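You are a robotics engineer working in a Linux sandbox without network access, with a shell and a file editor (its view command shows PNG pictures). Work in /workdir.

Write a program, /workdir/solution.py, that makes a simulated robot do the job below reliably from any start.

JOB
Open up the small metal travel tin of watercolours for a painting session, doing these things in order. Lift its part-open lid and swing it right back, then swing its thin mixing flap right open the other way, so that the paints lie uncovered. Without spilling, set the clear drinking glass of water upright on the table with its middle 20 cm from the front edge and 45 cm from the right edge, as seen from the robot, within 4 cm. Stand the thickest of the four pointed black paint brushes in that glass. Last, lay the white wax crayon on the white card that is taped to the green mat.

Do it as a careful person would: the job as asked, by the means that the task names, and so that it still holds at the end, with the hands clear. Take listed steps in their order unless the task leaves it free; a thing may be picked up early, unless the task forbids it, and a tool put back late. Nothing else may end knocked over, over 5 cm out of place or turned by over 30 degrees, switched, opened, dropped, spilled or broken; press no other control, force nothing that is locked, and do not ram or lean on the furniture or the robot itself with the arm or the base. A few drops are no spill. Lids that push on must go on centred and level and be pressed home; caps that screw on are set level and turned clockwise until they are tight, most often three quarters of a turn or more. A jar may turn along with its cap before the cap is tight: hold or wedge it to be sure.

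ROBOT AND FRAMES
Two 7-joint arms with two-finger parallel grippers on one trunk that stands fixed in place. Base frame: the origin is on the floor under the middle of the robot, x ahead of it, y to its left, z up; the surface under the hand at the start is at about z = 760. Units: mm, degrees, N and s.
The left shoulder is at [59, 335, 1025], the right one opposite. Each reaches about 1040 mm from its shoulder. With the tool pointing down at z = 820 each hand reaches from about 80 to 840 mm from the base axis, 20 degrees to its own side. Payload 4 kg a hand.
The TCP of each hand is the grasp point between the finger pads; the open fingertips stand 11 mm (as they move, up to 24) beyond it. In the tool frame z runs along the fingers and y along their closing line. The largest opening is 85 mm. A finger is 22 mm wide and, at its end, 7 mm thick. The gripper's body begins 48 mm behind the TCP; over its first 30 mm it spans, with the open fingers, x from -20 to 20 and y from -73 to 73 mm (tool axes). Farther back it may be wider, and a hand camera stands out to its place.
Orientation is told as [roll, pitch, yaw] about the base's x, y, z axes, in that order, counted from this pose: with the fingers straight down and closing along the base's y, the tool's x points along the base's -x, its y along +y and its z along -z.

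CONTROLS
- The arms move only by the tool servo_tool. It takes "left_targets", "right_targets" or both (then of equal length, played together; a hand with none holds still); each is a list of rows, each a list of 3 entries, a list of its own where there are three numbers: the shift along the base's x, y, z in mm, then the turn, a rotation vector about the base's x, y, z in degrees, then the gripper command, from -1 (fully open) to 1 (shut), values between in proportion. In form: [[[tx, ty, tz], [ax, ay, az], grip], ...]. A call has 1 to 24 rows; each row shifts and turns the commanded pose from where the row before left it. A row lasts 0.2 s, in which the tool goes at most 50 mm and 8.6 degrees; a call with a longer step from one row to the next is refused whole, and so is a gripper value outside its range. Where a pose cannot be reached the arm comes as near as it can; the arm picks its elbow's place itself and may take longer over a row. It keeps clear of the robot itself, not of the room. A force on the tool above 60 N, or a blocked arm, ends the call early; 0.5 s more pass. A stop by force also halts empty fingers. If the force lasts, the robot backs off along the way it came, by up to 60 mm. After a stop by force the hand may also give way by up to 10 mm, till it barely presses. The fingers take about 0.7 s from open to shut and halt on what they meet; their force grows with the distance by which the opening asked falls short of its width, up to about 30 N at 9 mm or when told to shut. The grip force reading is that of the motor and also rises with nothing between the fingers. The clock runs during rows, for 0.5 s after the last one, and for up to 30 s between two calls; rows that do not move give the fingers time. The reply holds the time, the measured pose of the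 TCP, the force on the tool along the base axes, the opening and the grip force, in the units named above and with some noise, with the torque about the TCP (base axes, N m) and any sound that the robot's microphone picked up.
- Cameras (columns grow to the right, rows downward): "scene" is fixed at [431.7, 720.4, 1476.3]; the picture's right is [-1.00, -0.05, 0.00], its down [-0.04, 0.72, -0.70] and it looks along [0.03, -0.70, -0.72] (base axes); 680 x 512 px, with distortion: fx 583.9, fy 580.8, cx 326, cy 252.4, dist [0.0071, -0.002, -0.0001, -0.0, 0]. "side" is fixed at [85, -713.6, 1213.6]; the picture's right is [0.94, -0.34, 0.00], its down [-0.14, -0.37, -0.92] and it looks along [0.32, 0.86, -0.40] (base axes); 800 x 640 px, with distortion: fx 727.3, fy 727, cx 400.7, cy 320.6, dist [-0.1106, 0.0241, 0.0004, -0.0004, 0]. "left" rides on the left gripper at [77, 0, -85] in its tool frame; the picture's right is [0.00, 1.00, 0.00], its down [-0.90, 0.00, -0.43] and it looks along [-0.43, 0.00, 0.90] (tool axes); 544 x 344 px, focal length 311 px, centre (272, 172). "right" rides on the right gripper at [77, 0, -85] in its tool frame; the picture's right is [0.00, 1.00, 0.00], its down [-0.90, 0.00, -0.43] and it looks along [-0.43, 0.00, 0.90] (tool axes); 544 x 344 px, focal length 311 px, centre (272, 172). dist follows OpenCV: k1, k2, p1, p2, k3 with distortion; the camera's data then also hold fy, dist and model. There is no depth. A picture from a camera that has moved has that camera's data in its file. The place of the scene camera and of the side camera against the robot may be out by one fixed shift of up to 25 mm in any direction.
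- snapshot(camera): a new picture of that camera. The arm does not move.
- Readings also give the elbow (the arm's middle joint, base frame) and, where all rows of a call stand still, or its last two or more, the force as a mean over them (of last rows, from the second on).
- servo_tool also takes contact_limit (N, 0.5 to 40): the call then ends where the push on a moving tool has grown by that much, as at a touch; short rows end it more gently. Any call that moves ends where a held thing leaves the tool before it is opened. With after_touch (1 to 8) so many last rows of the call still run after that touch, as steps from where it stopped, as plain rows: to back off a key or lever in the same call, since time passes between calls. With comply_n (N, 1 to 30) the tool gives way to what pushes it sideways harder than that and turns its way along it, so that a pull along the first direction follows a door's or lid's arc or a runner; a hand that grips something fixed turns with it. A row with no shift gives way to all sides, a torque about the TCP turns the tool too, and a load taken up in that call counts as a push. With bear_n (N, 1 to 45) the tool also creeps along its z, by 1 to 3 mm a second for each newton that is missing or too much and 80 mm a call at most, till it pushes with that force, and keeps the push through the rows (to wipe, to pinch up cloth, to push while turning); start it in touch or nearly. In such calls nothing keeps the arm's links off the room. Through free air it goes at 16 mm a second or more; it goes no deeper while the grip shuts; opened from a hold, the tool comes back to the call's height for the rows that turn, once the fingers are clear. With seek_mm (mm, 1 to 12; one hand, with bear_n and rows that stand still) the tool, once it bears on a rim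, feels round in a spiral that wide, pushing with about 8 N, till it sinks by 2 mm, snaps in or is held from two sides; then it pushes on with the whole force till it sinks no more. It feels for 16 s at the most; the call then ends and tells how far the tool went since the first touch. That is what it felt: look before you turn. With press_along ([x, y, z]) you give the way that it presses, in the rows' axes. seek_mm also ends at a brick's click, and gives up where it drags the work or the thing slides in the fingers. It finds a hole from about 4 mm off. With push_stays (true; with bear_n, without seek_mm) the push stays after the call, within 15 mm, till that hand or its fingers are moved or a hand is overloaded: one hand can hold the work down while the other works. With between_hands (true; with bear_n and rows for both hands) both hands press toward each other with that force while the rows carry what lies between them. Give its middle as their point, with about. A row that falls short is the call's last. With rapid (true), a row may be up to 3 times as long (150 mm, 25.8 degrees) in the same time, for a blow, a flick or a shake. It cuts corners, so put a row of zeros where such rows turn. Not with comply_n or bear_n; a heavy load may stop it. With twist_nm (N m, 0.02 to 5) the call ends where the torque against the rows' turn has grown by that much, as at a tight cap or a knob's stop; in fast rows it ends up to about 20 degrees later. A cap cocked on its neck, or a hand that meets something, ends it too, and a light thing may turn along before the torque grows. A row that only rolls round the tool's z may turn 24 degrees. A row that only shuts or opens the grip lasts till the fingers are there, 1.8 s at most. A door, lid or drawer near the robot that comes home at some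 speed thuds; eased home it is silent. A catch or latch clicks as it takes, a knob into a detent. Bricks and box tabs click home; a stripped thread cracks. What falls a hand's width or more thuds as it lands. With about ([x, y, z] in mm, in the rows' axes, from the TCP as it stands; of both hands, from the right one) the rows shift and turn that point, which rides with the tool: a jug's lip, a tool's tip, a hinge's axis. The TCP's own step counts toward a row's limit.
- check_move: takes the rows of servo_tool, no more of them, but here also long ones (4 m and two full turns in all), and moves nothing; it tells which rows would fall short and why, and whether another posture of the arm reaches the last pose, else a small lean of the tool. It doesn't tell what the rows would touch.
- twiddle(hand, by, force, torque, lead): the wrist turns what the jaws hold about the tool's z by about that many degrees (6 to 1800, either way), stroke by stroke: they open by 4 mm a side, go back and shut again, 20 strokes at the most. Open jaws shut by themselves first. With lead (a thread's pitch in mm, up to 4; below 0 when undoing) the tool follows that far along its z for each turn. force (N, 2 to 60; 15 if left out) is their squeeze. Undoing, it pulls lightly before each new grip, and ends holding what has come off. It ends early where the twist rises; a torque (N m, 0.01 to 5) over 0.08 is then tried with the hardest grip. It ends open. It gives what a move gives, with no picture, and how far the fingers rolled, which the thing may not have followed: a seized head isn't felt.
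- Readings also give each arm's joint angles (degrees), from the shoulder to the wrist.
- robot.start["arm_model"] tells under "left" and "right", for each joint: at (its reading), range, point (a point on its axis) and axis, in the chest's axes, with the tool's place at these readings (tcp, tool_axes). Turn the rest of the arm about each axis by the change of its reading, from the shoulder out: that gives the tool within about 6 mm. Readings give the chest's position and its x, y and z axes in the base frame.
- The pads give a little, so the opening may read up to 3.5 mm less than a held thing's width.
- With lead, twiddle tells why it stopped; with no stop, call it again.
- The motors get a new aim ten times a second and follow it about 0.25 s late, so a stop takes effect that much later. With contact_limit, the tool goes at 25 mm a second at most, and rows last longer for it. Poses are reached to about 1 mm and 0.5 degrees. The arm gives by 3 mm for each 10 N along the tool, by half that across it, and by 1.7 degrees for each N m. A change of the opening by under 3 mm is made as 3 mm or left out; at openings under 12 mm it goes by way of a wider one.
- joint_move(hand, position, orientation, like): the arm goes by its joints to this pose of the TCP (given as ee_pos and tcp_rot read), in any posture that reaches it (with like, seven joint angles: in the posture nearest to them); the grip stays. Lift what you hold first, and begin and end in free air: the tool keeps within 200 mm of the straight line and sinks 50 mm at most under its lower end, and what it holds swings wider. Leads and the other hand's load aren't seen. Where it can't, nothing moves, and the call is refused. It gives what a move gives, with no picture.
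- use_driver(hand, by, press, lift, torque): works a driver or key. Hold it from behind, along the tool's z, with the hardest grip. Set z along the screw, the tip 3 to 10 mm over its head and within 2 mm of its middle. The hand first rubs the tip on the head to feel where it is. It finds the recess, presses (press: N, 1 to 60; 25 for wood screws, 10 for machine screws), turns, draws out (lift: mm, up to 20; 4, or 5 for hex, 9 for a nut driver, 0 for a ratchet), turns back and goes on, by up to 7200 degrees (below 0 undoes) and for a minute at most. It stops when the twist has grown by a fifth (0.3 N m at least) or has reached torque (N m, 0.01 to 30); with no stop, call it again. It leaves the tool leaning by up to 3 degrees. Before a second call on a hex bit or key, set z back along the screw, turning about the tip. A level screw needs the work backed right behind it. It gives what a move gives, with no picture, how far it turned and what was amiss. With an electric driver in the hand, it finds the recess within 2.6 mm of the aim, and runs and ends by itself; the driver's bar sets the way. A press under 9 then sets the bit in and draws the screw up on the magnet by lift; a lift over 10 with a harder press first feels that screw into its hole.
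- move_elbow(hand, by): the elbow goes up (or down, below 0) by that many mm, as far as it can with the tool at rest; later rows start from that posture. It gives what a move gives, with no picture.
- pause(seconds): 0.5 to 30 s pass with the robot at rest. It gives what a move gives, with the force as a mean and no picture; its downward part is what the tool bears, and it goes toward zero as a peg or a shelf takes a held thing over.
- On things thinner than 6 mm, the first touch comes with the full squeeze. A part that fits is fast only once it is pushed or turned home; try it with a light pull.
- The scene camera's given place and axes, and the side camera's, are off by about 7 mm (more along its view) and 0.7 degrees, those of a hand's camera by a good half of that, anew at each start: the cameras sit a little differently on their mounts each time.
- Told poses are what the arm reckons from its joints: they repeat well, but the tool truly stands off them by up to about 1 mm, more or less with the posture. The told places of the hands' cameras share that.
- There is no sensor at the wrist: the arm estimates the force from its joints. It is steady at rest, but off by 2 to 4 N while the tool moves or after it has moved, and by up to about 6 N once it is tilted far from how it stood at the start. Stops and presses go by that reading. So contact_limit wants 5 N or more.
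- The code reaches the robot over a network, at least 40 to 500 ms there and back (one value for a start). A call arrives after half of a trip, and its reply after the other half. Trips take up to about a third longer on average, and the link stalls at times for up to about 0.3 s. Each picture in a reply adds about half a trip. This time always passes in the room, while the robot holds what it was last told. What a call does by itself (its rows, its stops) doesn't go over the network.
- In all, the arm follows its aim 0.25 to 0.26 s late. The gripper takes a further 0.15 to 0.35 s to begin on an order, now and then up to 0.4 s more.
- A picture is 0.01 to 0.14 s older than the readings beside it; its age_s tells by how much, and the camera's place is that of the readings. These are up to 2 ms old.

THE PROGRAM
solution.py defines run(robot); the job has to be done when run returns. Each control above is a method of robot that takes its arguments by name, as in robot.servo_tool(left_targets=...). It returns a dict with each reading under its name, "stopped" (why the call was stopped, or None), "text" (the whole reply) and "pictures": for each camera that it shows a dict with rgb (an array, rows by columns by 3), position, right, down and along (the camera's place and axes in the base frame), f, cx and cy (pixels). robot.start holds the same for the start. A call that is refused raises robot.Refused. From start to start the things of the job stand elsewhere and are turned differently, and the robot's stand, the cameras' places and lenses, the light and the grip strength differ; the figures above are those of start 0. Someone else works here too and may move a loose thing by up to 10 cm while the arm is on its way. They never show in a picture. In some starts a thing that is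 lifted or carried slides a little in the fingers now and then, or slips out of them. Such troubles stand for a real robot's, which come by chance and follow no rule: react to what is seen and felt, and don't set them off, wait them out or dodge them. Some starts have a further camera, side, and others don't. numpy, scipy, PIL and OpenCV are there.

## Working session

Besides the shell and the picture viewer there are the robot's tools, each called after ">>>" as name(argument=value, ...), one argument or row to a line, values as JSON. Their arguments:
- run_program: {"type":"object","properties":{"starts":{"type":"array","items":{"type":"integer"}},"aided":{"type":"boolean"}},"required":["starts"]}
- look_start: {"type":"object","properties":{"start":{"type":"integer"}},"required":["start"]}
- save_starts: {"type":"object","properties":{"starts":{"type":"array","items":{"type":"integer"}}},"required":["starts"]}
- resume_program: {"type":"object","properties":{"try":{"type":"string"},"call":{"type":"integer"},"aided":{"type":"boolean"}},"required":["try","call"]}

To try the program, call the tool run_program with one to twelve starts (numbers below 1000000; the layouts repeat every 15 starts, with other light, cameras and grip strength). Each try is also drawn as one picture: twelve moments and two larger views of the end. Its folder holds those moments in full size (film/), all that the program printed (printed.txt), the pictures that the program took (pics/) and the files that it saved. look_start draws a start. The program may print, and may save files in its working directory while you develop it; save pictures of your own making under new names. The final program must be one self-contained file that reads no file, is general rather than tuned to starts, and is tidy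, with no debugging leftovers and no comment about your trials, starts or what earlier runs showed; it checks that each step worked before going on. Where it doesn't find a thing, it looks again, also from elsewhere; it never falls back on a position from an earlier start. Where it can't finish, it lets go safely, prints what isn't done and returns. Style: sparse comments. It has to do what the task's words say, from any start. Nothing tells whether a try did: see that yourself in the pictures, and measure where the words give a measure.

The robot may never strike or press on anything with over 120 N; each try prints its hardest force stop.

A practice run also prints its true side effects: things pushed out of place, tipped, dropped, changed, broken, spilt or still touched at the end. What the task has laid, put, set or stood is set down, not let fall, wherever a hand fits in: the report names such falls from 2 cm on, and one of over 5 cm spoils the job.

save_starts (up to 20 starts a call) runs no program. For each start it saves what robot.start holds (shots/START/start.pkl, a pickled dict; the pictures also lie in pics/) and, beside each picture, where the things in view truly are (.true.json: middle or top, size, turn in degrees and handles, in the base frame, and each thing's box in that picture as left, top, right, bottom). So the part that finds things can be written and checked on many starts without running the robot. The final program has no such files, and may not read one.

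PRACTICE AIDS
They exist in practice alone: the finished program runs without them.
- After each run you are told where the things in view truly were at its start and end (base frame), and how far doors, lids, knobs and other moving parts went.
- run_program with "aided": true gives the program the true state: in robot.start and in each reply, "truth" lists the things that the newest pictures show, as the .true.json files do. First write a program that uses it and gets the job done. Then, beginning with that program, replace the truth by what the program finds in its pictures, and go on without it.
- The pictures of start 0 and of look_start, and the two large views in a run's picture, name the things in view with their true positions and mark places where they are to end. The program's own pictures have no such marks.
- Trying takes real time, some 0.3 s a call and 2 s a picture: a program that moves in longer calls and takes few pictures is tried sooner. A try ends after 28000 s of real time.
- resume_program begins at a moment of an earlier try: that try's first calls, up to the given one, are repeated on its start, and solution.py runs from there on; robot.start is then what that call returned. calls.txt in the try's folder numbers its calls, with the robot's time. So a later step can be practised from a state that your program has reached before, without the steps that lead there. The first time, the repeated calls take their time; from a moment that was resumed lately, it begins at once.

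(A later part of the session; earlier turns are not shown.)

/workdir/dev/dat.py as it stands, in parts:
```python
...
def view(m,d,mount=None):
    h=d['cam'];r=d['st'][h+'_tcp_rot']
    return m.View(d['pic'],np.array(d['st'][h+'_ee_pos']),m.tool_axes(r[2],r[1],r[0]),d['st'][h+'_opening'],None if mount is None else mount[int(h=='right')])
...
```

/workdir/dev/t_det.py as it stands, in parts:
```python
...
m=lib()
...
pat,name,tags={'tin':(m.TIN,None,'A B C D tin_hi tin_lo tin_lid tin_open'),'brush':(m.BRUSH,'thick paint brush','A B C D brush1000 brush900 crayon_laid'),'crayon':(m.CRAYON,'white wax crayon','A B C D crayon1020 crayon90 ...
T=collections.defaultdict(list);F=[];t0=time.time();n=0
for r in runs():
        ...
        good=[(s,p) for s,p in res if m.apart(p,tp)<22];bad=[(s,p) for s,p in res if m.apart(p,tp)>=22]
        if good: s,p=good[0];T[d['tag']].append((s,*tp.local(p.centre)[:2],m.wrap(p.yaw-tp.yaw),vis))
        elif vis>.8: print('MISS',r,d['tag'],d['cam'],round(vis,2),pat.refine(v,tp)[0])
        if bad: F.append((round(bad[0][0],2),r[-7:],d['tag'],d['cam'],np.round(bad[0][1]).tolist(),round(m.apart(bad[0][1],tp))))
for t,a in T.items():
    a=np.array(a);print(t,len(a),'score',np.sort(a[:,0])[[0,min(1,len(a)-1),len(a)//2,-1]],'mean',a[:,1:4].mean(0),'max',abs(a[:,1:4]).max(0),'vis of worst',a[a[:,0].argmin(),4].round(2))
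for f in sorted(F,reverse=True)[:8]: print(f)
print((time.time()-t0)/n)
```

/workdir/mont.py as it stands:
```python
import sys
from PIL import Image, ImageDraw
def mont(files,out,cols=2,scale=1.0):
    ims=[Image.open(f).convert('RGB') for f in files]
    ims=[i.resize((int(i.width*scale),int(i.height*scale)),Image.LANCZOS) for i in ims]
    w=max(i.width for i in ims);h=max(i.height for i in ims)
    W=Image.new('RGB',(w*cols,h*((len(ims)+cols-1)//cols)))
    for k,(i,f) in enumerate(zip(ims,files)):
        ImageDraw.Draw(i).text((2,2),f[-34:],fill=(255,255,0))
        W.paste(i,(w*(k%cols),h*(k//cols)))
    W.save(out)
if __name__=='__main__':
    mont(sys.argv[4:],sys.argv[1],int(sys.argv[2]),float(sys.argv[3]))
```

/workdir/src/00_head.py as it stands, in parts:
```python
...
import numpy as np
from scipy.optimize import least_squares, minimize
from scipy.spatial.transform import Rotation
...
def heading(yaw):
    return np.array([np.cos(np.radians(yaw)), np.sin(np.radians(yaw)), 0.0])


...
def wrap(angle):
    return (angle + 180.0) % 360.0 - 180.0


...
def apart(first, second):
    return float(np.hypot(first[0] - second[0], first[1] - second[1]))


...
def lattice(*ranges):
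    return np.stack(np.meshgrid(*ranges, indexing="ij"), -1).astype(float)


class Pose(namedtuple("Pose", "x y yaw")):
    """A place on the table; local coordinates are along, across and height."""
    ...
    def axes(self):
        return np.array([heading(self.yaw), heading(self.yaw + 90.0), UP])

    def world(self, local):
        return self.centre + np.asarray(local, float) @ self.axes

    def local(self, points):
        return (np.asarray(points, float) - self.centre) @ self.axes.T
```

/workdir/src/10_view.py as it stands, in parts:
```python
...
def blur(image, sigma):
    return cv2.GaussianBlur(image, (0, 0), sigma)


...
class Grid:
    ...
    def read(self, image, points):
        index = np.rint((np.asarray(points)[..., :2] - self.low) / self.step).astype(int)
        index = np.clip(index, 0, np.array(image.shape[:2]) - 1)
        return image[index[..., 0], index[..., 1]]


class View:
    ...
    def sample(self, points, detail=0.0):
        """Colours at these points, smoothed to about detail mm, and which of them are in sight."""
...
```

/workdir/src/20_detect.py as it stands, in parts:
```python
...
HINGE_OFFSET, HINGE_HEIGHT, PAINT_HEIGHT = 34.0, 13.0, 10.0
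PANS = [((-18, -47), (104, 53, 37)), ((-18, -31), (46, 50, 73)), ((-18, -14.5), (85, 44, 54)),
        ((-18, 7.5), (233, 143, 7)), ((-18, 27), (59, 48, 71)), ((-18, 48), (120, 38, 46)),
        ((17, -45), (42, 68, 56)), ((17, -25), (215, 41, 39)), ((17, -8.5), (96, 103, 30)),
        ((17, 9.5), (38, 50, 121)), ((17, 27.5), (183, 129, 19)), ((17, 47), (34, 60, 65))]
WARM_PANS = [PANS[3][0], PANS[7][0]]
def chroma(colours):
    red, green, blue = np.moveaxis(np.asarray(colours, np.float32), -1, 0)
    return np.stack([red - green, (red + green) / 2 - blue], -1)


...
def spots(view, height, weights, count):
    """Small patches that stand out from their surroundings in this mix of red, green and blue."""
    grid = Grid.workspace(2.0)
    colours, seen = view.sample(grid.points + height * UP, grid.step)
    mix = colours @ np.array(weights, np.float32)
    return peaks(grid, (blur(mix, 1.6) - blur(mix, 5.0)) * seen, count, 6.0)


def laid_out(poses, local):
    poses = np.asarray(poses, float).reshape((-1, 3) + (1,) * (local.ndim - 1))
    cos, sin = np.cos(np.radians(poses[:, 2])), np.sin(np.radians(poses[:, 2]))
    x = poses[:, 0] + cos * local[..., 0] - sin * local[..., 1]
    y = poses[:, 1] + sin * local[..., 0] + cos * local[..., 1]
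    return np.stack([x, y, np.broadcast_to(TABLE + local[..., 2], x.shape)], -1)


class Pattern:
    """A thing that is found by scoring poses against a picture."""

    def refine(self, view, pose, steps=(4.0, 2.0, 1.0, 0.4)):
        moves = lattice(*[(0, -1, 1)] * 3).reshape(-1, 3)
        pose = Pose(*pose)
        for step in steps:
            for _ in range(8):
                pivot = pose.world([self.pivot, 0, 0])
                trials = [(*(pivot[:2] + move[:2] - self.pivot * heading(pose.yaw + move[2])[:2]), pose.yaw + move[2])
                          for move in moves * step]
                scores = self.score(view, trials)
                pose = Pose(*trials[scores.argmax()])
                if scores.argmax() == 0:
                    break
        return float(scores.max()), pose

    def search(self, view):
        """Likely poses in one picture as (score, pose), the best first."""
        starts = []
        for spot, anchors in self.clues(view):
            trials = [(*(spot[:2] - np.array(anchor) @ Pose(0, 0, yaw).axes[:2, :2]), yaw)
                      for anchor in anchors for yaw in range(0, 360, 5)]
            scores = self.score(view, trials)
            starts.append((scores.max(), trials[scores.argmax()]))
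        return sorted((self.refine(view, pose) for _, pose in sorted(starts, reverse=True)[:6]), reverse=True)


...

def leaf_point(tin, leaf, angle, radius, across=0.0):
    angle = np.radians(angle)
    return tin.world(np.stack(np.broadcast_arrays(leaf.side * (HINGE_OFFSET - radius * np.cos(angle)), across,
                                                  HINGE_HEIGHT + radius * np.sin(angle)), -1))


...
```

View /workdir/v/a.png

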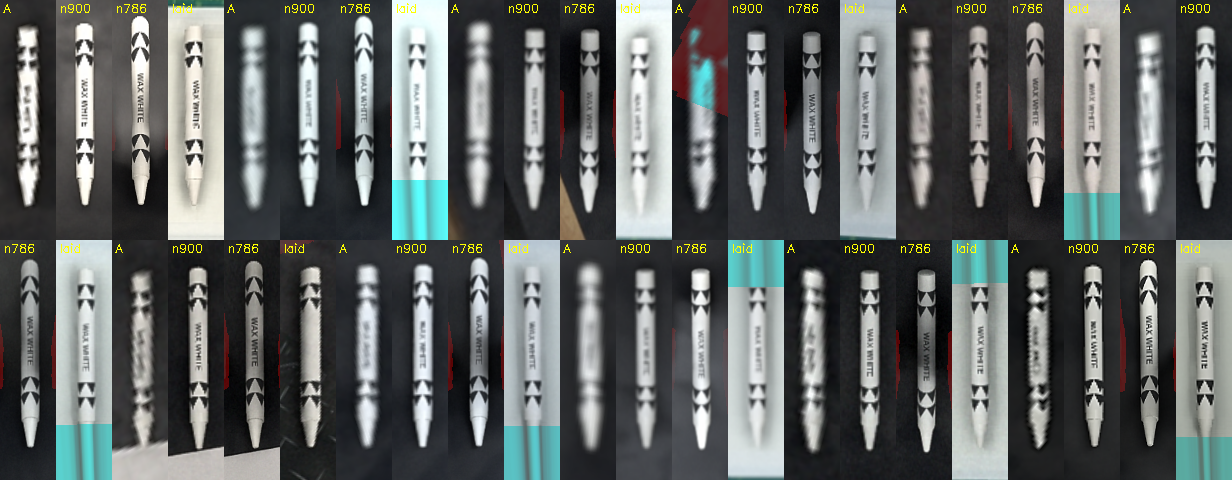

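View /workdir/v/b.png

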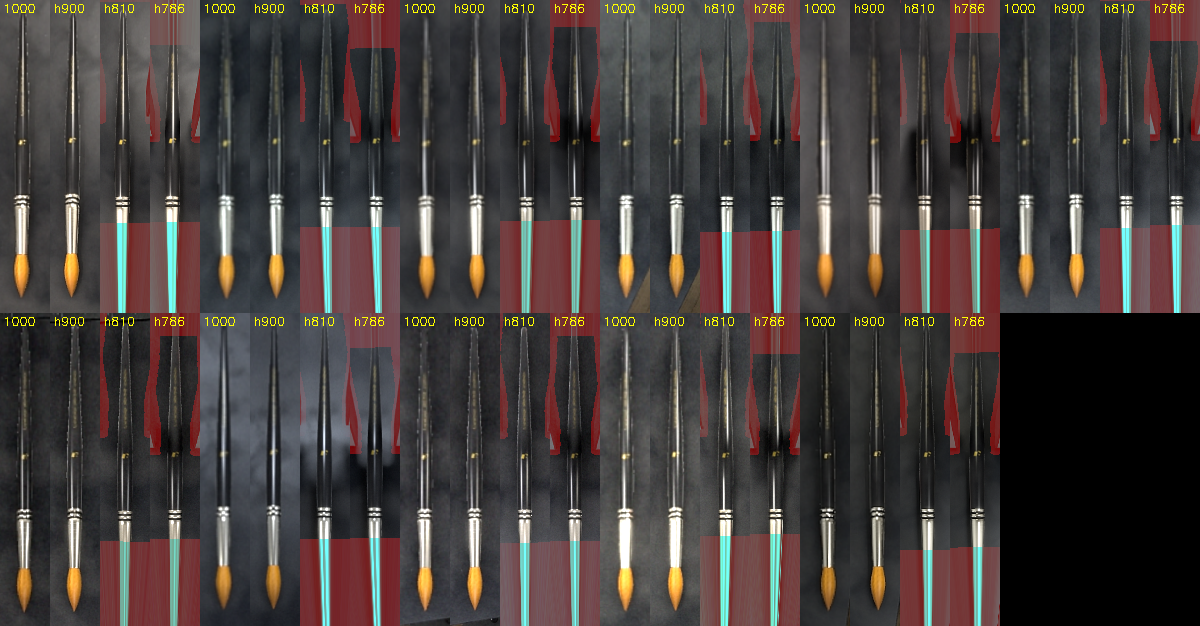

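```bash
cd /workdir && python - <<'E'
import re
s=open('src/20_detect.py').read()
a=s.index('class Pattern:');b=s.index('def leaf_point')
new='''def likeness(seen, model, weight, noise):
    """Weighted correlation of each pose's samples with a model; the last axis holds the channels."""
    inner = tuple(range(1, seen.ndim - 1))
    weight = weight[..., None] / (weight.sum(inner, keepdims=True)[..., None] + 1e-6)
    seen, model = (values - (values * weight).sum(inner, keepdims=True) for values in (seen, model))
    both, first, second = ((values * weight).sum(inner).sum(-1) for values in (seen * model, seen ** 2, model ** 2))
    return both / np.sqrt((first + noise ** 2) * (second + 1e-6))


class Pattern:
    """A thing that is found by scoring poses against a picture."""

    def refine(self, view, pose, steps=(4.0, 2.0, 1.0, 0.4)):
        moves = lattice(*[(0, -1, 1)] * 3).reshape(-1, 3)
        pose = Pose(*pose)
        for step in steps:
            for _ in range(8):
                pivot = pose.world([self.pivot, 0, 0])
                trials = [(*(pivot[:2] + move[:2] - self.pivot * heading(pose.yaw + move[2])[:2]), pose.yaw + move[2])
                          for move in moves * step]
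                scores = self.score(view, trials)
                pose = Pose(*trials[scores.argmax()])
                if scores.argmax() == 0:
                    break
        return float(scores.max()), pose

    def best_of(self, view, trials):
        scores = self.score(view, trials)
        return float(scores.max()), Pose(*trials[scores.argmax()])

    def search(self, view):
        """Likely poses in one picture as (score, pose), the best first."""
        starts = [self.best_of(view, [(*(spot[:2] - np.array(anchor) @ Pose(0, 0, yaw).axes[:2, :2]), yaw)
                                      for anchor in anchors for yaw in range(0, 360, 5)])
                  for spot, anchors in self.clues(view)]
        return sorted((self.refine(view, pose) for _, pose in sorted(starts, reverse=True)[:6]), reverse=True)


class Paints(Pattern):
    name, pivot, sure = "tin", 0.0, 0.7

    def __init__(self):
        self.local = lattice(np.arange(-30, 31, 2.5), np.arange(-60, 61, 2.5), [PAINT_HEIGHT])[:, :, 0]
        self.tint = sum(np.clip(((7.5, 6.0) - np.abs(self.local[..., :2] - place)) / 3 + 0.5, 0, 1).prod(-1)[..., None]
                        * chroma(colour) for place, colour in PANS)

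    def clues(self, view):
        return [(spot, WARM_PANS) for spot in spots(view, PAINT_HEIGHT, (1, 0, -1), 24)]

    def score(self, view, poses):
        colours, seen = view.sample(laid_out(poses, self.local), 2.5)
        tint = chroma(colours) * seen[..., None]
        rows = [likeness(tint, self.tint, (side * self.local[None, ..., 0] > 0), 3.0) for side in (-1, 1)]
        deep = np.abs(self.tint).max(-1) > 15
        pale = np.clip((colours.min(-1)[:, deep].mean(1) - 80) / 80, 0, 1)
        return np.mean(rows, 0) * (1 - pale)


class Stick(Pattern):
    """A thin round thing lying down; x runs toward its point, and marked is the stretch that tells it apart."""

    def __init__(self, name, outline, stripes, marked, clues, sure):
        self.name, self.outline, self.marks, self.sure = name, np.transpose(outline), clues, sure
        self.ends = outline[0][0], outline[-1][0]
        self.radius = self.radius_at(0.0)
        self.pivot = float(np.mean(marked))
        along, across = np.arange(self.ends[0] - 10, self.ends[1] + 11, 2.0), np.arange(-12, 13, 2.0)
        self.local = lattice(along, across, [self.radius])[:, :, 0]
        self.cover = np.clip((self.radius_at(along)[:, None] - np.abs(across)) / 4 + 0.5, 0, 1)[..., None]
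        starts, colours = zip(*stripes)
        body = np.array(colours, np.float32)[np.searchsorted(starts, along, "right") - 1]
        self.body = (self.cover * blur(body[:, None, :], 0.7)).astype(np.float32)
        self.cover = self.cover.astype(np.float32)
        self.marked = (along >= marked[0]) & (along <= marked[1])
        self.blend = np.linspace(0, 1, len(across), dtype=np.float32)[:, None]

    def radius_at(self, along):
        return np.interp(along, *self.outline, left=-9, right=-9)

    def line(self, pose, height=0.0):
        return pose.world(lattice(np.linspace(*self.ends, 24), [0], [height])[:, 0, 0])

    def clues(self, view):
        return [(spot, [(x, 0) for x in anchors]) for weights, anchors in self.marks
                for spot in spots(view, self.radius, weights, 30)]

    def score(self, view, poses):
        """How well the outline stands out from the ground on both sides, and how well the stripes match."""
        colours, seen = view.sample(laid_out(poses, self.local), 3.0)
        ground = colours[:, :, :1] * (1 - self.blend) + colours[:, :, -1:] * self.blend
        seen = seen[:, :, 4:-4].all(2)
        body = self.body * seen[..., None, None]
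        rest = colours - (1 - self.cover) * ground
        gain = np.clip((rest * body).sum((1, 2, 3)) / ((body ** 2).sum((1, 2, 3)) + 1), 0.45, 1.5)
        misfit = (((rest - gain[:, None, None, None] * body) ** 2).mean((2, 3)) * seen).mean(1)
        contrast = (((colours - ground) ** 2).mean((2, 3)) * seen).mean(1)
        shape = (contrast - misfit) / (contrast + 10.0)
        stripes = likeness(self.stripes(colours), self.stripes(self.body[None]), seen & self.marked, 6.0)
        sight = np.minimum(1.0, 1.4 * seen[:, self.marked].mean(1))
        self.last = shape, stripes, sight
        return np.sqrt(np.maximum(shape, 0.02)) * stripes * sight

    @staticmethod
    def stripes(colours):
        core = gaussian_filter1d(colours[:, :, 5:-5].mean(2), 1.2, axis=1)
        return np.concatenate([core.mean(-1, keepdims=True), 1.5 * chroma(core)], -1)


WAX, PRINT = (210, 210, 205), (135, 135, 132)
TIN = Paints()
BRUSH = Stick("brush", [(-113, 1.7), (-30, 5.4), (30, 5.5), (78, 4.6), (91, 6.0), (100, 4.5), (112, 0.5)],
              [(-200, (48, 48, 49)), (30, (115, 112, 105)), (39, (150, 147, 139)), (78, (180, 122, 44)),
               (100, (150, 100, 45))],
              marked=(0, 104), clues=[((1, 0, -1), [89])], sure=0.7)
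CRAYON = Stick("crayon", [(-45, 4.2), (30, 4.2), (44, 1.5)],
               [(-200, WAX), (-38, PRINT), (-26, WAX), (10, PRINT), (22, WAX)], marked=(-41, 31),
               clues=[((0.3, 0.4, 0.3), [-20, -8, 4, 28]), ((-0.3, -0.4, -0.3), [-32, 16])], sure=0.6)


'''
open('src/20_detect.py','w').write(s[:a]+new+s[b:])
h=open('src/00_head.py').read()
h=h.replace("from scipy.optimize","from scipy.ndimage import gaussian_filter1d\nfrom scipy.optimize")
open('src/00_head.py','w').write(h)
t=open('dev/t_det.py').read()
t=t.replace("T[d['tag']].append((s,*tp.local(p.centre)[:2],m.wrap(p.yaw-tp.yaw),vis))","T[d['tag']].append((s,*tp.local(p.centre)[:2],m.wrap(p.yaw-tp.yaw),vis,*parts(v,p)))")
t=t.replace("round(m.apart(bad[0][1],tp))))","round(m.apart(bad[0][1],tp)),parts(v,bad[0][1])))")
t=t.replace("a[a[:,0].argmin(),4].round(2))","a[a[:,0].argmin(),4:].round(2),'med',np.median(a[:,5:],0))")
t=t.replace("T=collections","def parts(v,p):\n    pat.score(v,[p]);return np.ravel(getattr(pat,'last',[0])).round(2).tolist()\nT=collections")
t=t.replace("if good: s,p","if good and vis>.8: s,p").replace("elif vis>.8","elif vis>.8")
open('dev/t_det.py','w').write(t)
E
(python dev/t_det.py crayon > /tmp/c.txt 2>&1 &  python dev/t_det.py brush > /tmp/b.txt 2>&1; python dev/t_det.py tin > /tmp/t.txt 2>&1; wait); cat /tmp/c.txt /tmp/b.txt /tmp/t.txt
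```

```text
MISS runs/007_start5 crayon_laid left 1.0 0.5676554824792666
MISS runs/007_start6 crayon_laid left 0.84 0.4933671867106507
MISS runs/007_start8 crayon1020 left 1.0 0.6336234061774798
MISS runs/007_start12 crayon_laid left 0.83 0.4548303186525878
MISS runs/007_start13 A left 1.0 0.724592998850042
MISS runs/007_start13 crayon_laid left 0.84 0.513702780394186
A 10 score [0.58 0.74 0.77 0.85] mean [-1.    0.74 17.66] max [ 14.07   2.99 179.6 ] vis of worst [1.   0.58 0.76 1.  ] med [0.84 0.86 1.  ]
B 10 score [0.71 0.73 0.77 0.87] mean [0.73 0.66 0.86] max [4.6 2.6 2.6] vis of worst [1.   0.73 0.82 1.  ] med [0.88 0.82 1.  ]
C 10 score [0.73 0.73 0.76 0.86] mean [0.59 0.47 0.32] max [4.6  2.37 2.2 ] vis of worst [1.   0.82 0.81 1.  ] med [0.84 0.83 1.  ]
crayon1020 10 score [0.71 0.71 0.74 0.85] mean [-0.07  0.62 -0.48] max [2.13 1.31 3.4 ] vis of worst [1.   0.86 0.76 1.  ] med [0.87 0.79 1.  ]
crayon900 11 score [0.76 0.77 0.8  0.85] mean [-0.14  0.52 -0.05] max [2.36 1.82 2.  ] vis of worst [1.  0.9 0.8 1. ] med [0.92 0.82 1.  ]
crayon810 11 score [0.48 0.5  0.63 0.86] mean [ 5.93  1.01 47.27] max [ 15.93   3.54 179.4 ] vis of worst [1.   0.37 0.8  1.  ] med [0.74 0.76 1.  ]
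crayon786 11 score [0.43 0.5  0.56 0.72] mean [ 1.63  1.04 63.16] max [ 20.12   4.63 179.4 ] vis of worst [0.98 0.27 0.82 1.  ] med [0.59 0.77 1.  ]
crayon_laid 4 score [0.56 0.63 0.69 0.92] mean [ -3.71  -1.06 -44.55] max [ 10.65   4.29 179.6 ] vis of worst [0.85 0.45 0.84 1.  ] med [0.52 0.92 1.  ]
D 3 score [0.76 0.79 0.79 0.82] mean [1.22 0.05 0.47] max [2.53 0.93 1.  ] vis of worst [1.   0.76 0.87 1.  ] med [0.85 0.86 1.  ]
brush_top 1 score [0.87 0.87 0.87 0.87] mean [ 0.13 -0.08  0.  ] max [0.13 0.08 0.  ] vis of worst [1.   0.94 0.9  1.  ] med [0.94 0.9  1.  ]
(0.74, 'start13', 'B', 'left', [620.0, 407.0, 144.0], 281, [0.59, 0.96, 1.0])
(0.74, '_start1', 'A', 'left', [803.0, 605.0, 238.0], 589, [0.58, 0.98, 1.0])
(0.73, 'start12', 'crayon_laid', 'left', [689.0, 56.0, 168.0], 190, [0.64, 0.91, 1.0])
(0.73, '_start9', 'crayon786', 'left', [428.0, 485.0, 267.0], 57, [0.68, 0.88, 1.0])
(0.72, 'start14', 'B', 'left', [625.0, 457.0, 145.0], 286, [0.57, 0.95, 1.0])
(0.72, '_start3', 'B', 'left', [621.0, 406.0, 146.0], 193, [0.57, 0.96, 1.0])
(0.72, '_start1', 'crayon_laid', 'left', [690.0, 508.0, 149.0], 231, [0.6, 0.94, 1.0])
(0.71, '_start9', 'A', 'left', [863.0, 542.0, 42.0], 455, [0.57, 0.94, 1.0])
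2.073787560607448
MISS runs/007_start5 B right 0.81 0.8776942612380008
A 14 score [0.84 0.87 0.92 0.95] mean [ 0.4   0.44 -0.3 ] max [3.4  9.58 6.  ] vis of worst [0.9  0.75 0.98 1.  ] med [0.9  0.98 1.  ]
B 4 score [0.88 0.88 0.89 0.94] mean [ 1.07 -1.    0.  ] max [3.07 2.59 0.4 ] vis of worst [1.   0.8  0.98 1.  ] med [0.82 0.98 1.  ]
D 1 score [0.87 0.87 0.87 0.87] mean [ 1.47 -4.21  0.  ] max [1.47 4.21 0.  ] vis of worst [0.95 0.78 0.99 1.  ] med [0.78 0.99 1.  ]
brush1000 11 score [0.82 0.84 0.93 0.95] mean [-0.25 -0.79  0.4 ] max [1.95 3.16 2.  ] vis of worst [1.   0.71 0.97 1.  ] med [0.89 0.99 1.  ]
brush900 11 score [0.83 0.85 0.93 0.96] mean [-0.76 -0.79  0.4 ] max [2.54 2.83 1.8 ] vis of worst [1.   0.72 0.97 1.  ] med [0.89 0.99 1.  ]
C 12 score [0.77 0.82 0.87 0.93] mean [ 1.1  -0.03  0.1 ] max [4.83 5.6  1.6 ] vis of worst [1.   0.62 0.98 1.  ] med [0.81 0.98 1.  ]
(0.85, 'start10', 'C', 'right', [472.0, -383.0, 338.0], 523, [0.76, 0.98, 1.0])
(0.85, '_start5', 'B', 'right', [666.0, -295.0, 293.0], 324, [0.75, 0.98, 1.0])
(0.79, '_start3', 'A', 'right', [734.0, -108.0, 160.0], 431, [0.68, 0.96, 1.0])
(0.78, 'start10', 'A', 'right', [684.0, -108.0, 160.0], 347, [0.68, 0.95, 1.0])
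(0.77, '_start1', 'D', 'right', [829.0, 45.0, 48.0], 324, [0.62, 0.98, 1.0])
(0.72, 'start10', 'B', 'left', [617.0, 314.0, 38.0], 249, [0.55, 0.97, 1.0])
(0.72, '_start8', 'D', 'right', [810.0, 98.0, 51.0], 415, [0.56, 0.96, 1.0])
(0.71, 'start14', 'D', 'right', [810.0, 48.0, 52.0], 507, [0.53, 0.97, 1.0])
0.9909676953780749
MISS runs/007_start1 tin_hi right 0.82 0.15880396941514138
MISS runs/006_start3 tin_lo right 0.8 0.19146702475584162
MISS runs/007_start6 tin_hi right 0.81 0.19132309363888228
MISS runs/007_start6 tin_lo right 0.8 0.16790660087936182
MISS runs/007_start9 tin_hi right 0.8 0.18475636625694974
MISS runs/007_start10 tin_hi right 0.82 0.15951075680625085
MISS runs/007_start13 tin_hi right 0.82 0.21791252511086262
MISS runs/007_start14 tin_hi right 0.83 0.17577438461761247
MISS runs/007_start14 tin_lo right 0.8 0.14706669097283967
D 22 score [0.52 0.53 0.69 0.89] mean [-1.43  2.85 10.53] max [11.68 19.96 60.  ] vis of worst [1. 0.] med [0.]
tin_open 11 score [0.86 0.91 0.94 0.97] mean [-0.08 -0.97 -0.42] max [1.01 2.19 0.8 ] vis of worst [0.9 0. ] med [0.]
tin_hi 1 score [0.34 0.34 0.34 0.34] mean [ 2.44 20.19 66.6 ] max [ 2.44 20.19 66.6 ] vis of worst [0.85 0.  ] med [0.]
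(0.59, 'start14', 'tin_open', 'right', [880.0, 174.0, 289.0], 253, [0])
(0.59, 'start14', 'tin_hi', 'right', [880.0, 175.0, 289.0], 254, [0])
(0.59, 'start13', 'tin_open', 'right', [881.0, 123.0, 288.0], 253, [0])
(0.59, 'start13', 'tin_hi', 'right', [881.0, 124.0, 289.0], 254, [0])
(0.59, '_start1', 'tin_open', 'right', [929.0, 223.0, 289.0], 252, [0])
(0.59, '_start1', 'tin_hi', 'right', [928.0, 224.0, 289.0], 252, [0])
(0.58, 'start10', 'tin_open', 'right', [828.0, 122.0, 290.0], 250, [0])
(0.58, 'start10', 'tin_hi', 'right', [828.0, 122.0, 290.0], 251, [0])
1.9054315939094082
```

```bash
cd /workdir && python - <<'E'
s=open('src/20_detect.py').read()
a=s.index('class Stick(');b=s.index('def leaf_point')
new='''class Stick(Pattern):
    """A thin round thing lying down; x runs toward its point.

    Each sign (colour mix, stretch, other stretch, step) tells by how much one stretch must outshine another.
    """

    def __init__(self, name, outline, stripes, signs, clues, pivot, sure):
        self.name, self.outline, self.marks, self.pivot, self.sure = name, np.transpose(outline), clues, pivot, sure
        self.ends = outline[0][0], outline[-1][0]
        self.radius = float(self.radius_at(20.0))
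        along, across = np.arange(self.ends[0] - 12, self.ends[1] + 13, 2.0), np.arange(-10, 11, 2.0)
        self.local = lattice(along, across, [self.radius])[:, :, 0]
        cover = np.clip((self.radius_at(along)[:, None] - np.abs(across)) / 4 + 0.5, 0, 1)
        self.cover = blur(cover.astype(np.float32), 0.5)[..., None]
        starts, colours = zip(*stripes)
        body = np.array(colours, np.float32)[np.searchsorted(starts, along, "right") - 1]
        self.body = self.cover * blur(body[:, None, :], 0.8)
        self.blend = np.linspace(0, 1, len(across), dtype=np.float32)[:, None]
        self.signs = [(np.array(mix, np.float32), *((along >= low) & (along <= high) for low, high in stretches), step)
                      for mix, *stretches, step in signs]

    def radius_at(self, along):
        return np.interp(along, *self.outline, left=-9, right=-9)

    def line(self, pose, height=0.0):
        return pose.world(lattice(np.linspace(*self.ends, 24), [0], [height])[:, 0, 0])

    def clues(self, view):
        return [(spot, [(x, 0) for x in anchors]) for weights, anchors in self.marks
                for spot in spots(view, self.radius, weights, 30)]

    def score(self, view, poses):
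        colours, seen = view.sample(laid_out(poses, self.local), 3.5)
        ground = colours[:, :, :1] * (1 - self.blend) + colours[:, :, -1:] * self.blend
        ground = median_filter(ground.mean(2, keepdims=True), (1, 13, 1, 1), mode="nearest") * 0.4 + ground * 0.6
        seen = seen.all(2)
        body = self.body * seen[..., None, None]
        rest = colours - (1 - self.cover) * ground
        gain = np.clip((rest * body).sum((1, 2, 3)) / ((body ** 2).sum((1, 2, 3)) + 1), 0.45, 1.6)[:, None]
        misfit = ((rest / gain[..., None, None] - body) ** 2).mean((2, 3)) * seen
        worst = uniform_filter1d(misfit, 8, axis=1).max(1)
        fit = np.exp(-(2 * misfit.sum(1) / (seen.sum(1) + 1) + worst) / 100.0 ** 2)
        core = colours[:, :, 4:-4].mean(2) / gain[..., None]
        shown = []
        for mix, first, second, step in self.signs:
            high, low = (((core @ mix) * seen)[:, part].sum(1) / (seen[:, part].sum(1) + 1e-6) for part in (first, second))
            sight = np.minimum(seen[:, first].mean(1), seen[:, second].mean(1)) > 0.3
            shown.append(np.tanh(np.maximum(high - low, 1.0) / step) * sight)
        self.last = fit, gain[:, 0], *shown
        return fit * np.prod(shown, 0)


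WAX, PRINT = (210, 210, 205), (135, 135, 132)
GREY, ORANGE = (0.3, 0.4, 0.3), (1.0, 0.0, -1.0)
TIN = Paints()
BRUSH = Stick("brush", [(-113, 1.7), (-30, 5.4), (30, 5.5), (78, 4.6), (91, 6.0), (100, 4.5), (112, 0.5)],
              [(-200, (48, 48, 49)), (30, (115, 112, 105)), (39, (150, 147, 139)), (78, (180, 122, 44)),
               (100, (150, 100, 45))],
              signs=[(ORANGE, (82, 102), (50, 74), 55), ((1, -1, 0), (82, 102), (50, 74), 20), (GREY, (32, 56), (0, 26), 35)],
              clues=[(ORANGE, [89])], pivot=75, sure=0.5)
CRAYON = Stick("crayon", [(-45, 4.2), (30, 4.2), (44, 1.5)],
               [(-200, WAX), (-38, PRINT), (-26, WAX), (10, PRINT), (22, WAX)],
               signs=[(GREY, (-23, 7), (-37, -27), 20), (GREY, (-23, 7), (11, 21), 20), (GREY, (25, 33), (11, 21), 20)],
               clues=[(GREY, [-20, -8, 4, 28]), (np.negative(GREY), [-32, 16])], pivot=-8, sure=0.5)


'''
open('src/20_detect.py','w').write(s[:a]+new+s[b:])
h=open('src/00_head.py').read()
h=h.replace("import gaussian_filter1d","import median_filter, uniform_filter1d")
open('src/00_head.py','w').write(h)
E
(python dev/t_det.py crayon > /tmp/c.txt 2>&1 &  python dev/t_det.py brush > /tmp/b.txt 2>&1;  wait); cat /tmp/c.txt /tmp/b.txt
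```

```text
MISS runs/006_start3 B left 1.0 0.5026684246847551
MISS runs/007_start4 A left 1.0 0.564156394066805
MISS runs/007_start4 crayon_laid left 1.0 0.8319203803579769
MISS runs/007_start5 D left 0.85 0.7547442250876881
MISS runs/007_start5 crayon786 left 1.0 0.3655376691424784
MISS runs/007_start6 crayon_laid left 0.82 0.7833081327328968
MISS runs/007_start12 A left 1.0 0.3357946138733785
MISS runs/007_start12 B left 1.0 0.5219514178274102
MISS runs/007_start12 crayon_laid left 0.81 0.7911671605148247
MISS runs/007_start13 A left 1.0 0.6108544270597749
MISS runs/007_start13 crayon_laid left 0.82 0.8298975937682177
A 8 score [0.57 0.62 0.76 0.88] mean [0.75 0.74 0.22] max [4.  2.  0.6] vis of worst [1.   0.89 1.21 0.9  0.82 0.88] med [0.92 1.04 0.93 0.93 0.97]
B 8 score [0.52 0.63 0.77 0.91] mean [0.8  0.82 0.3 ] max [5.   2.45 1.8 ] vis of worst [1.   0.72 0.91 0.88 0.84 0.96] med [0.9  0.91 0.94 0.93 0.98]
C 10 score [0.61 0.63 0.76 0.92] mean [0.64 0.72 0.28] max [4.6  1.84 1.  ] vis of worst [1.   0.9  1.05 0.86 0.84 0.94] med [0.9  0.9  0.95 0.92 0.98]
crayon1020 11 score [0.62 0.62 0.76 0.91] mean [ 0.19  0.63 -0.02] max [2.   1.72 1.6 ] vis of worst [1.   0.9  0.97 0.88 0.82 0.94] med [0.93 0.94 0.92 0.9  0.97]
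crayon900 11 score [0.71 0.71 0.79 0.9 ] mean [0.07 0.54 0.13] max [2.35 1.58 0.8 ] vis of worst [1.   0.93 0.99 0.96 0.85 0.93] med [0.94 0.93 0.95 0.93 0.97]
crayon810 11 score [0.33 0.35 0.63 0.86] mean [ 0.88 -1.58 -2.84] max [ 13.11  20.98 179.4 ] vis of worst [1.   0.46 0.45 1.   0.99 0.72] med [0.82 0.68 0.98 0.99 0.97]
crayon786 10 score [0.36 0.36 0.54 0.7 ] mean [ -2.75  -0.78 -56.1 ] max [ 18.27  19.39 180.  ] vis of worst [1.   0.45 0.72 0.95 0.99 0.85] med [0.58 0.72 0.95 0.99 0.99]
crayon_laid 4 score [0.83 0.84 0.86 0.94] mean [ -3.94   0.55 -42.4 ] max [ 17.67   3.57 179.  ] vis of worst [1.   0.88 0.81 0.98 0.99 0.98] med [0.88 0.86 0.99 0.99 0.99]
brush_top 1 score [0.83 0.83 0.83 0.83] mean [-0.08 -0.41  0.  ] max [0.08 0.41 0.  ] vis of worst [1.   0.94 1.2  0.95 0.96 0.98] med [0.94 1.2  0.95 0.96 0.98]
D 2 score [0.8  0.84 0.84 0.84] mean [0.72 1.38 0.3 ] max [2.19 2.04 0.6 ] vis of worst [1.   0.89 0.94 0.95 0.96 0.99] med [0.9  0.85 0.95 0.97 0.99]
(0.91, '_start9', 'crayon1020', 'left', [697.0, 442.0, 277.0], 275, [0.91, 0.89, 1.0, 1.0, 1.0])
(0.88, '_start4', 'crayon_laid', 'left', [767.0, 279.0, 302.0], 37, [0.9, 1.02, 1.0, 0.99, 0.99])
(0.88, '_start3', 'B', 'left', [616.0, 406.0, 142.0], 189, [0.9, 1.13, 0.99, 0.99, 1.0])
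(0.85, 'start13', 'A', 'left', [637.0, 409.0, 46.0], 292, [0.86, 0.95, 1.0, 0.99, 0.99])
(0.85, '_start4', 'A', 'left', [664.0, 458.0, 135.0], 352, [0.88, 1.05, 1.0, 0.98, 0.99])
(0.84, 'start13', 'B', 'left', [770.0, 397.0, 307.0], 381, [0.89, 0.88, 0.95, 1.0, 1.0])
(0.84, '_start5', 'crayon_laid', 'left', [688.0, 408.0, 148.0], 233, [0.87, 0.86, 0.99, 0.98, 0.99])
(0.84, '_start3', 'A', 'left', [609.0, 406.0, 134.0], 182, [0.85, 0.96, 1.0, 0.99, 1.0])
2.2075002366846257
MISS runs/007_start5 B right 0.8 0.0
A 14 score [0.79 0.85 0.88 0.91] mean [-0.06  0.41 -0.24] max [2.79 8.26 5.4 ] vis of worst [0.9  0.9  1.06 0.93 0.97 0.98] med [0.95 0.99 0.96 0.98 0.99]
B 4 score [0.85 0.88 0.9  0.92] mean [ 0.77 -1.58  0.45] max [2.68 2.65 1.6 ] vis of worst [1.   0.92 1.15 0.96 0.98 0.98] med [0.93 0.97 0.96 0.98 0.99]
D 1 score [0.88 0.88 0.88 0.88] mean [ 1.71 -3.94  0.  ] max [1.71 3.94 0.  ] vis of worst [0.95 0.94 1.11 0.96 0.99 0.98] med [0.94 1.11 0.96 0.99 0.98]
brush1000 11 score [0.76 0.87 0.91 0.92] mean [-0.54  0.33 -0.44] max [2.14 5.99 4.6 ] vis of worst [1.   0.85 1.02 0.94 0.98 0.97] med [0.96 1.05 0.97 0.99 0.99]
brush900 11 score [0.81 0.85 0.93 0.94] mean [-1.09 -0.38  0.09] max [2.81 3.55 2.4 ] vis of worst [1.   0.88 0.87 0.96 0.98 0.97] med [0.96 1.01 0.98 0.99 0.99]
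C 12 score [0.77 0.81 0.88 0.9 ] mean [ 0.6  -0.66  0.57] max [4.62 7.4  4.6 ] vis of worst [0.95 0.85 1.08 0.96 0.98 0.97] med [0.93 1.02 0.96 0.98 0.99]
(0.86, '_start3', 'crayon_laid', 'left', [716.0, 42.0, 237.0], 278, [0.87, 1.27, 0.99, 1.0, 1.0])
(0.85, '_start9', 'A', 'left', [754.0, 101.0, 338.0], 305, [0.88, 0.8, 0.99, 0.98, 1.0])
(0.84, '_start9', 'D', 'right', [901.0, -73.0, 154.0], 512, [0.87, 1.0, 0.96, 1.0, 1.0])
(0.84, '_start9', 'D', 'left', [690.0, 68.0, 209.0], 259, [0.86, 0.61, 1.0, 1.0, 0.99])
(0.83, 'start14', 'A', 'left', [803.0, 102.0, 339.0], 501, [0.86, 0.8, 0.99, 0.97, 1.0])
(0.83, 'start12', 'brush1000', 'right', [626.0, -61.0, 92.0], 303, [0.86, 1.03, 0.99, 1.0, 0.97])
(0.82, 'start10', 'D', 'right', [650.0, -105.0, 114.0], 322, [0.84, 0.88, 0.98, 1.0, 0.99])
(0.82, '_start9', 'crayon_laid', 'left', [672.0, 91.0, 230.0], 212, [0.83, 0.98, 0.99, 1.0, 1.0])
1.1522522248512457
```

```bash
cd /workdir && python - <<'E'
s=open('src/20_detect.py').read()
a=s.index('        colours, seen = view.sample(laid_out(poses, self.local), 3.5)');b=s.index('        shown = []')
new='''        colours, seen = view.sample(laid_out(poses, self.local), 3.5)
        sides = np.median(colours[:, self.telling][:, :, [0, -1]], axis=1, keepdims=True)
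        ground = sides[:, :, :1] * (1 - self.blend) + sides[:, :, 1:] * self.blend
        seen = seen[:, :, 2:-2].all(2)
        body = self.body * seen[..., None, None]
        rest = colours - (1 - self.cover) * ground
        gain = np.clip((rest * body).sum((1, 2, 3)) / ((body ** 2).sum((1, 2, 3)) + 1), 0.45, 1.6)[:, None]
        misfit = ((rest / gain[..., None, None] - body) ** 2).mean((2, 3))
        weight = seen * np.where(self.telling, 1.0, 0.3)
        fit = (weight / (1 + misfit / 45.0 ** 2)).sum(1) / (weight.sum(1) + 1)
        core = colours[:, :, 5:-5].mean(2) / gain[..., None]
'''
s=s[:a]+new+s[b:]
s=s.replace("np.arange(-10, 11, 2.0)","np.arange(-12, 13, 2.0)")
s=s.replace("        self.signs = [","        self.telling = np.abs(along - pivot) < 70\n        self.signs = [")
open('src/20_detect.py','w').write(s)
t=open('dev/t_det.py').read()
t=t.replace("parts(v,bad[0][1])))","parts(v,bad[0][1]),len(IM)));IM.append(crop(v,bad[0][1]))")
t=t.replace("T=collections","IM=[];GI=[]\ndef crop(v,p): return v.sample(p.world(m.lattice(np.linspace(pat.local[0,0,0],pat.local[-1,0,0],200),np.linspace(-2,2,70)*pat.local[0,-1,1],[pat.local[0,0,2]])[:,:,0]))[0]\nT=collections")
t=t.replace("s,p=good[0];","s,p=good[0];GI.append((s,len(IM)));IM.append(crop(v,p));")
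t+="\nS=[(f[0],f[-1]) for f in sorted(F,reverse=True)[:16]]+sorted(GI)[:16]\nsheet([IM[i] for _,i in S],'v/%s.png'%which,16,1,[round(s,2) for s,_ in S])\n"
t=t.replace("[:8]: print","[:5]: print")
open('dev/t_det.py','w').write(t)
E
(python dev/t_det.py crayon > /tmp/c.txt 2>&1 &  python dev/t_det.py brush > /tmp/b.txt 2>&1;  wait); cat /tmp/c.txt /tmp/b.txt; python mont.py v/a.png 1 1 v/crayon.png v/brush.png
```

```text
MISS runs/007_start1 crayon786 left 1.0 0.4944278799962463
MISS runs/006_start3 B left 1.0 0.5242539646439907
MISS runs/007_start4 crayon_laid left 1.0 0.7768795770351823
MISS runs/007_start5 crayon786 left 0.99 0.44401401660949286
MISS runs/007_start6 crayon_laid left 0.82 0.7225106571330904
MISS runs/007_start12 A left 1.0 0.34431811663241424
MISS runs/007_start12 crayon_laid left 0.82 0.723470636865265
MISS runs/007_start13 A left 1.0 0.6094072941651176
MISS runs/007_start13 crayon_laid left 0.82 0.7431490268642144
A 9 score [0.56 0.56 0.69 0.87] mean [0.45 0.66 0.09] max [4.   2.06 0.6 ] vis of worst [1.   0.83 1.07 0.9  0.8  0.92] med [0.87 1.07 0.92 0.92 0.97]
B 9 score [0.35 0.53 0.72 0.87] mean [ 0.35  1.09 -9.58] max [ 5.41  3.51 90.2 ] vis of worst [1.   0.35 0.45 1.   1.   1.  ] med [0.85 0.92 0.96 0.92 0.98]
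C 10 score [0.55 0.6  0.72 0.88] mean [0.6  0.72 0.22] max [4.6  1.81 1.  ] vis of worst [1.   0.7  0.9  0.94 0.9  0.93] med [0.86 0.9  0.94 0.93 0.97]
crayon1020 11 score [0.59 0.6  0.73 0.87] mean [0.11 0.64 0.33] max [2.   1.72 2.8 ] vis of worst [1.   0.92 0.98 0.84 0.81 0.94] med [0.9  0.93 0.92 0.9  0.97]
crayon900 11 score [0.68 0.69 0.77 0.87] mean [-0.13  0.59  0.18] max [2.35 1.45 1.  ] vis of worst [1.   0.89 0.93 0.91 0.88 0.95] med [0.92 0.93 0.95 0.93 0.97]
crayon810 11 score [0.38 0.47 0.64 0.8 ] mean [  1.64   1.   -30.6 ] max [ 17.14   4.64 180.  ] vis of worst [1.   0.41 0.45 0.98 0.98 0.97] med [0.73 0.69 0.98 0.98 0.97]
crayon_laid 4 score [0.75 0.79 0.79 0.91] mean [ 0.05  1.14 -0.2 ] max [4.45 3.94 1.  ] vis of worst [0.84 0.78 0.78 0.98 0.99 0.99] med [0.81 0.85 0.99 0.99 0.99]
crayon786 9 score [0.49 0.5  0.56 0.66] mean [ -2.54   0.44 -20.33] max [ 19.93   1.47 180.  ] vis of worst [0.98 0.56 0.54 0.96 0.92 0.98] med [0.66 0.69 0.98 0.99 0.98]
D 3 score [0.78 0.79 0.79 0.81] mean [0.95 0.93 0.27] max [2.15 2.07 0.8 ] vis of worst [1.   0.88 0.95 0.95 0.95 0.99] med [0.88 0.93 0.95 0.95 0.99]
brush_top 1 score [0.81 0.81 0.81 0.81] mean [-0.08 -0.36  0.4 ] max [0.08 0.36 0.4 ] vis of worst [1.   0.92 1.2  0.94 0.96 0.98] med [0.92 1.2  0.94 0.96 0.98]
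(0.75, '_start4', 'crayon_laid', 'left', [768.0, 280.0, 301.0], 38, [0.76, 0.99, 1.0, 0.99, 0.99], 64)
(0.75, '_start3', 'A', 'left', [641.0, 407.0, 43.0], 212, [0.79, 0.98, 1.0, 0.98, 0.98], 23)
(0.74, 'start14', 'D', 'right', [694.0, 117.0, 175.0], 253, [0.75, 0.47, 1.0, 0.99, 1.0], 230)
(0.74, 'start10', 'B', 'left', [278.0, 116.0, 341.0], 41, [0.76, 0.45, 1.0, 1.0, 0.99], 158)
(0.74, '_start8', 'D', 'right', [694.0, 175.0, 174.0], 347, [0.75, 0.49, 1.0, 0.99, 0.99], 119)
1.651110217065522
MISS runs/007_start5 B right 0.8 0.0
A 14 score [0.75 0.83 0.86 0.89] mean [-0.13  0.35 -0.23] max [2.83 5.93 3.4 ] vis of worst [0.89 0.88 1.12 0.92 0.97 0.96] med [0.93 0.98 0.96 0.98 0.99]
B 4 score [0.82 0.82 0.83 0.89] mean [ 0.66 -0.19 -0.6 ] max [2.68 4.05 2.  ] vis of worst [1.   0.89 1.11 0.96 0.98 0.98] med [0.88 0.99 0.96 0.98 0.99]
D 1 score [0.83 0.83 0.83 0.83] mean [ 0.76 -2.35 -1.4 ] max [0.76 2.35 1.4 ] vis of worst [0.95 0.88 1.07 0.97 0.99 0.99] med [0.88 1.07 0.97 0.99 0.99]
brush1000 11 score [0.76 0.81 0.88 0.89] mean [-0.53 -0.29  0.07] max [2.14 4.69 3.4 ] vis of worst [1.   0.86 1.06 0.95 0.98 0.95] med [0.93 1.06 0.97 0.99 0.99]
brush900 11 score [0.8  0.81 0.88 0.91] mean [-1.24 -0.53  0.22] max [3.14 3.26 2.4 ] vis of worst [1.   0.87 0.88 0.95 0.98 0.97] med [0.92 1.   0.98 0.99 0.99]
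C 12 score [0.72 0.76 0.84 0.88] mean [ 0.65  0.68 -0.45] max [4.73 7.17 4.  ] vis of worst [1.   0.8  1.13 0.94 0.97 0.98] med [0.88 1.   0.96 0.98 0.99]
(0.69, 'start13', 'B', 'right', [839.0, -409.0, 139.0], 601, [0.7, 0.7, 0.99, 1.0, 0.99], 147)
(0.69, 'start13', 'A', 'right', [757.0, -336.0, 314.0], 491, [0.7, 0.79, 1.0, 1.0, 0.98], 145)
(0.69, 'start10', 'B', 'right', [708.0, -336.0, 316.0], 545, [0.7, 0.76, 1.0, 1.0, 0.99], 115)
(0.69, '_start5', 'B', 'right', [813.0, -332.0, 308.0], 473, [0.7, 0.72, 1.0, 1.0, 0.99], 51)
(0.69, '_start3', 'B', 'right', [775.0, -328.0, 295.0], 624, [0.7, 0.7, 0.99, 1.0, 0.99], 21)
0.7601257395153204
```

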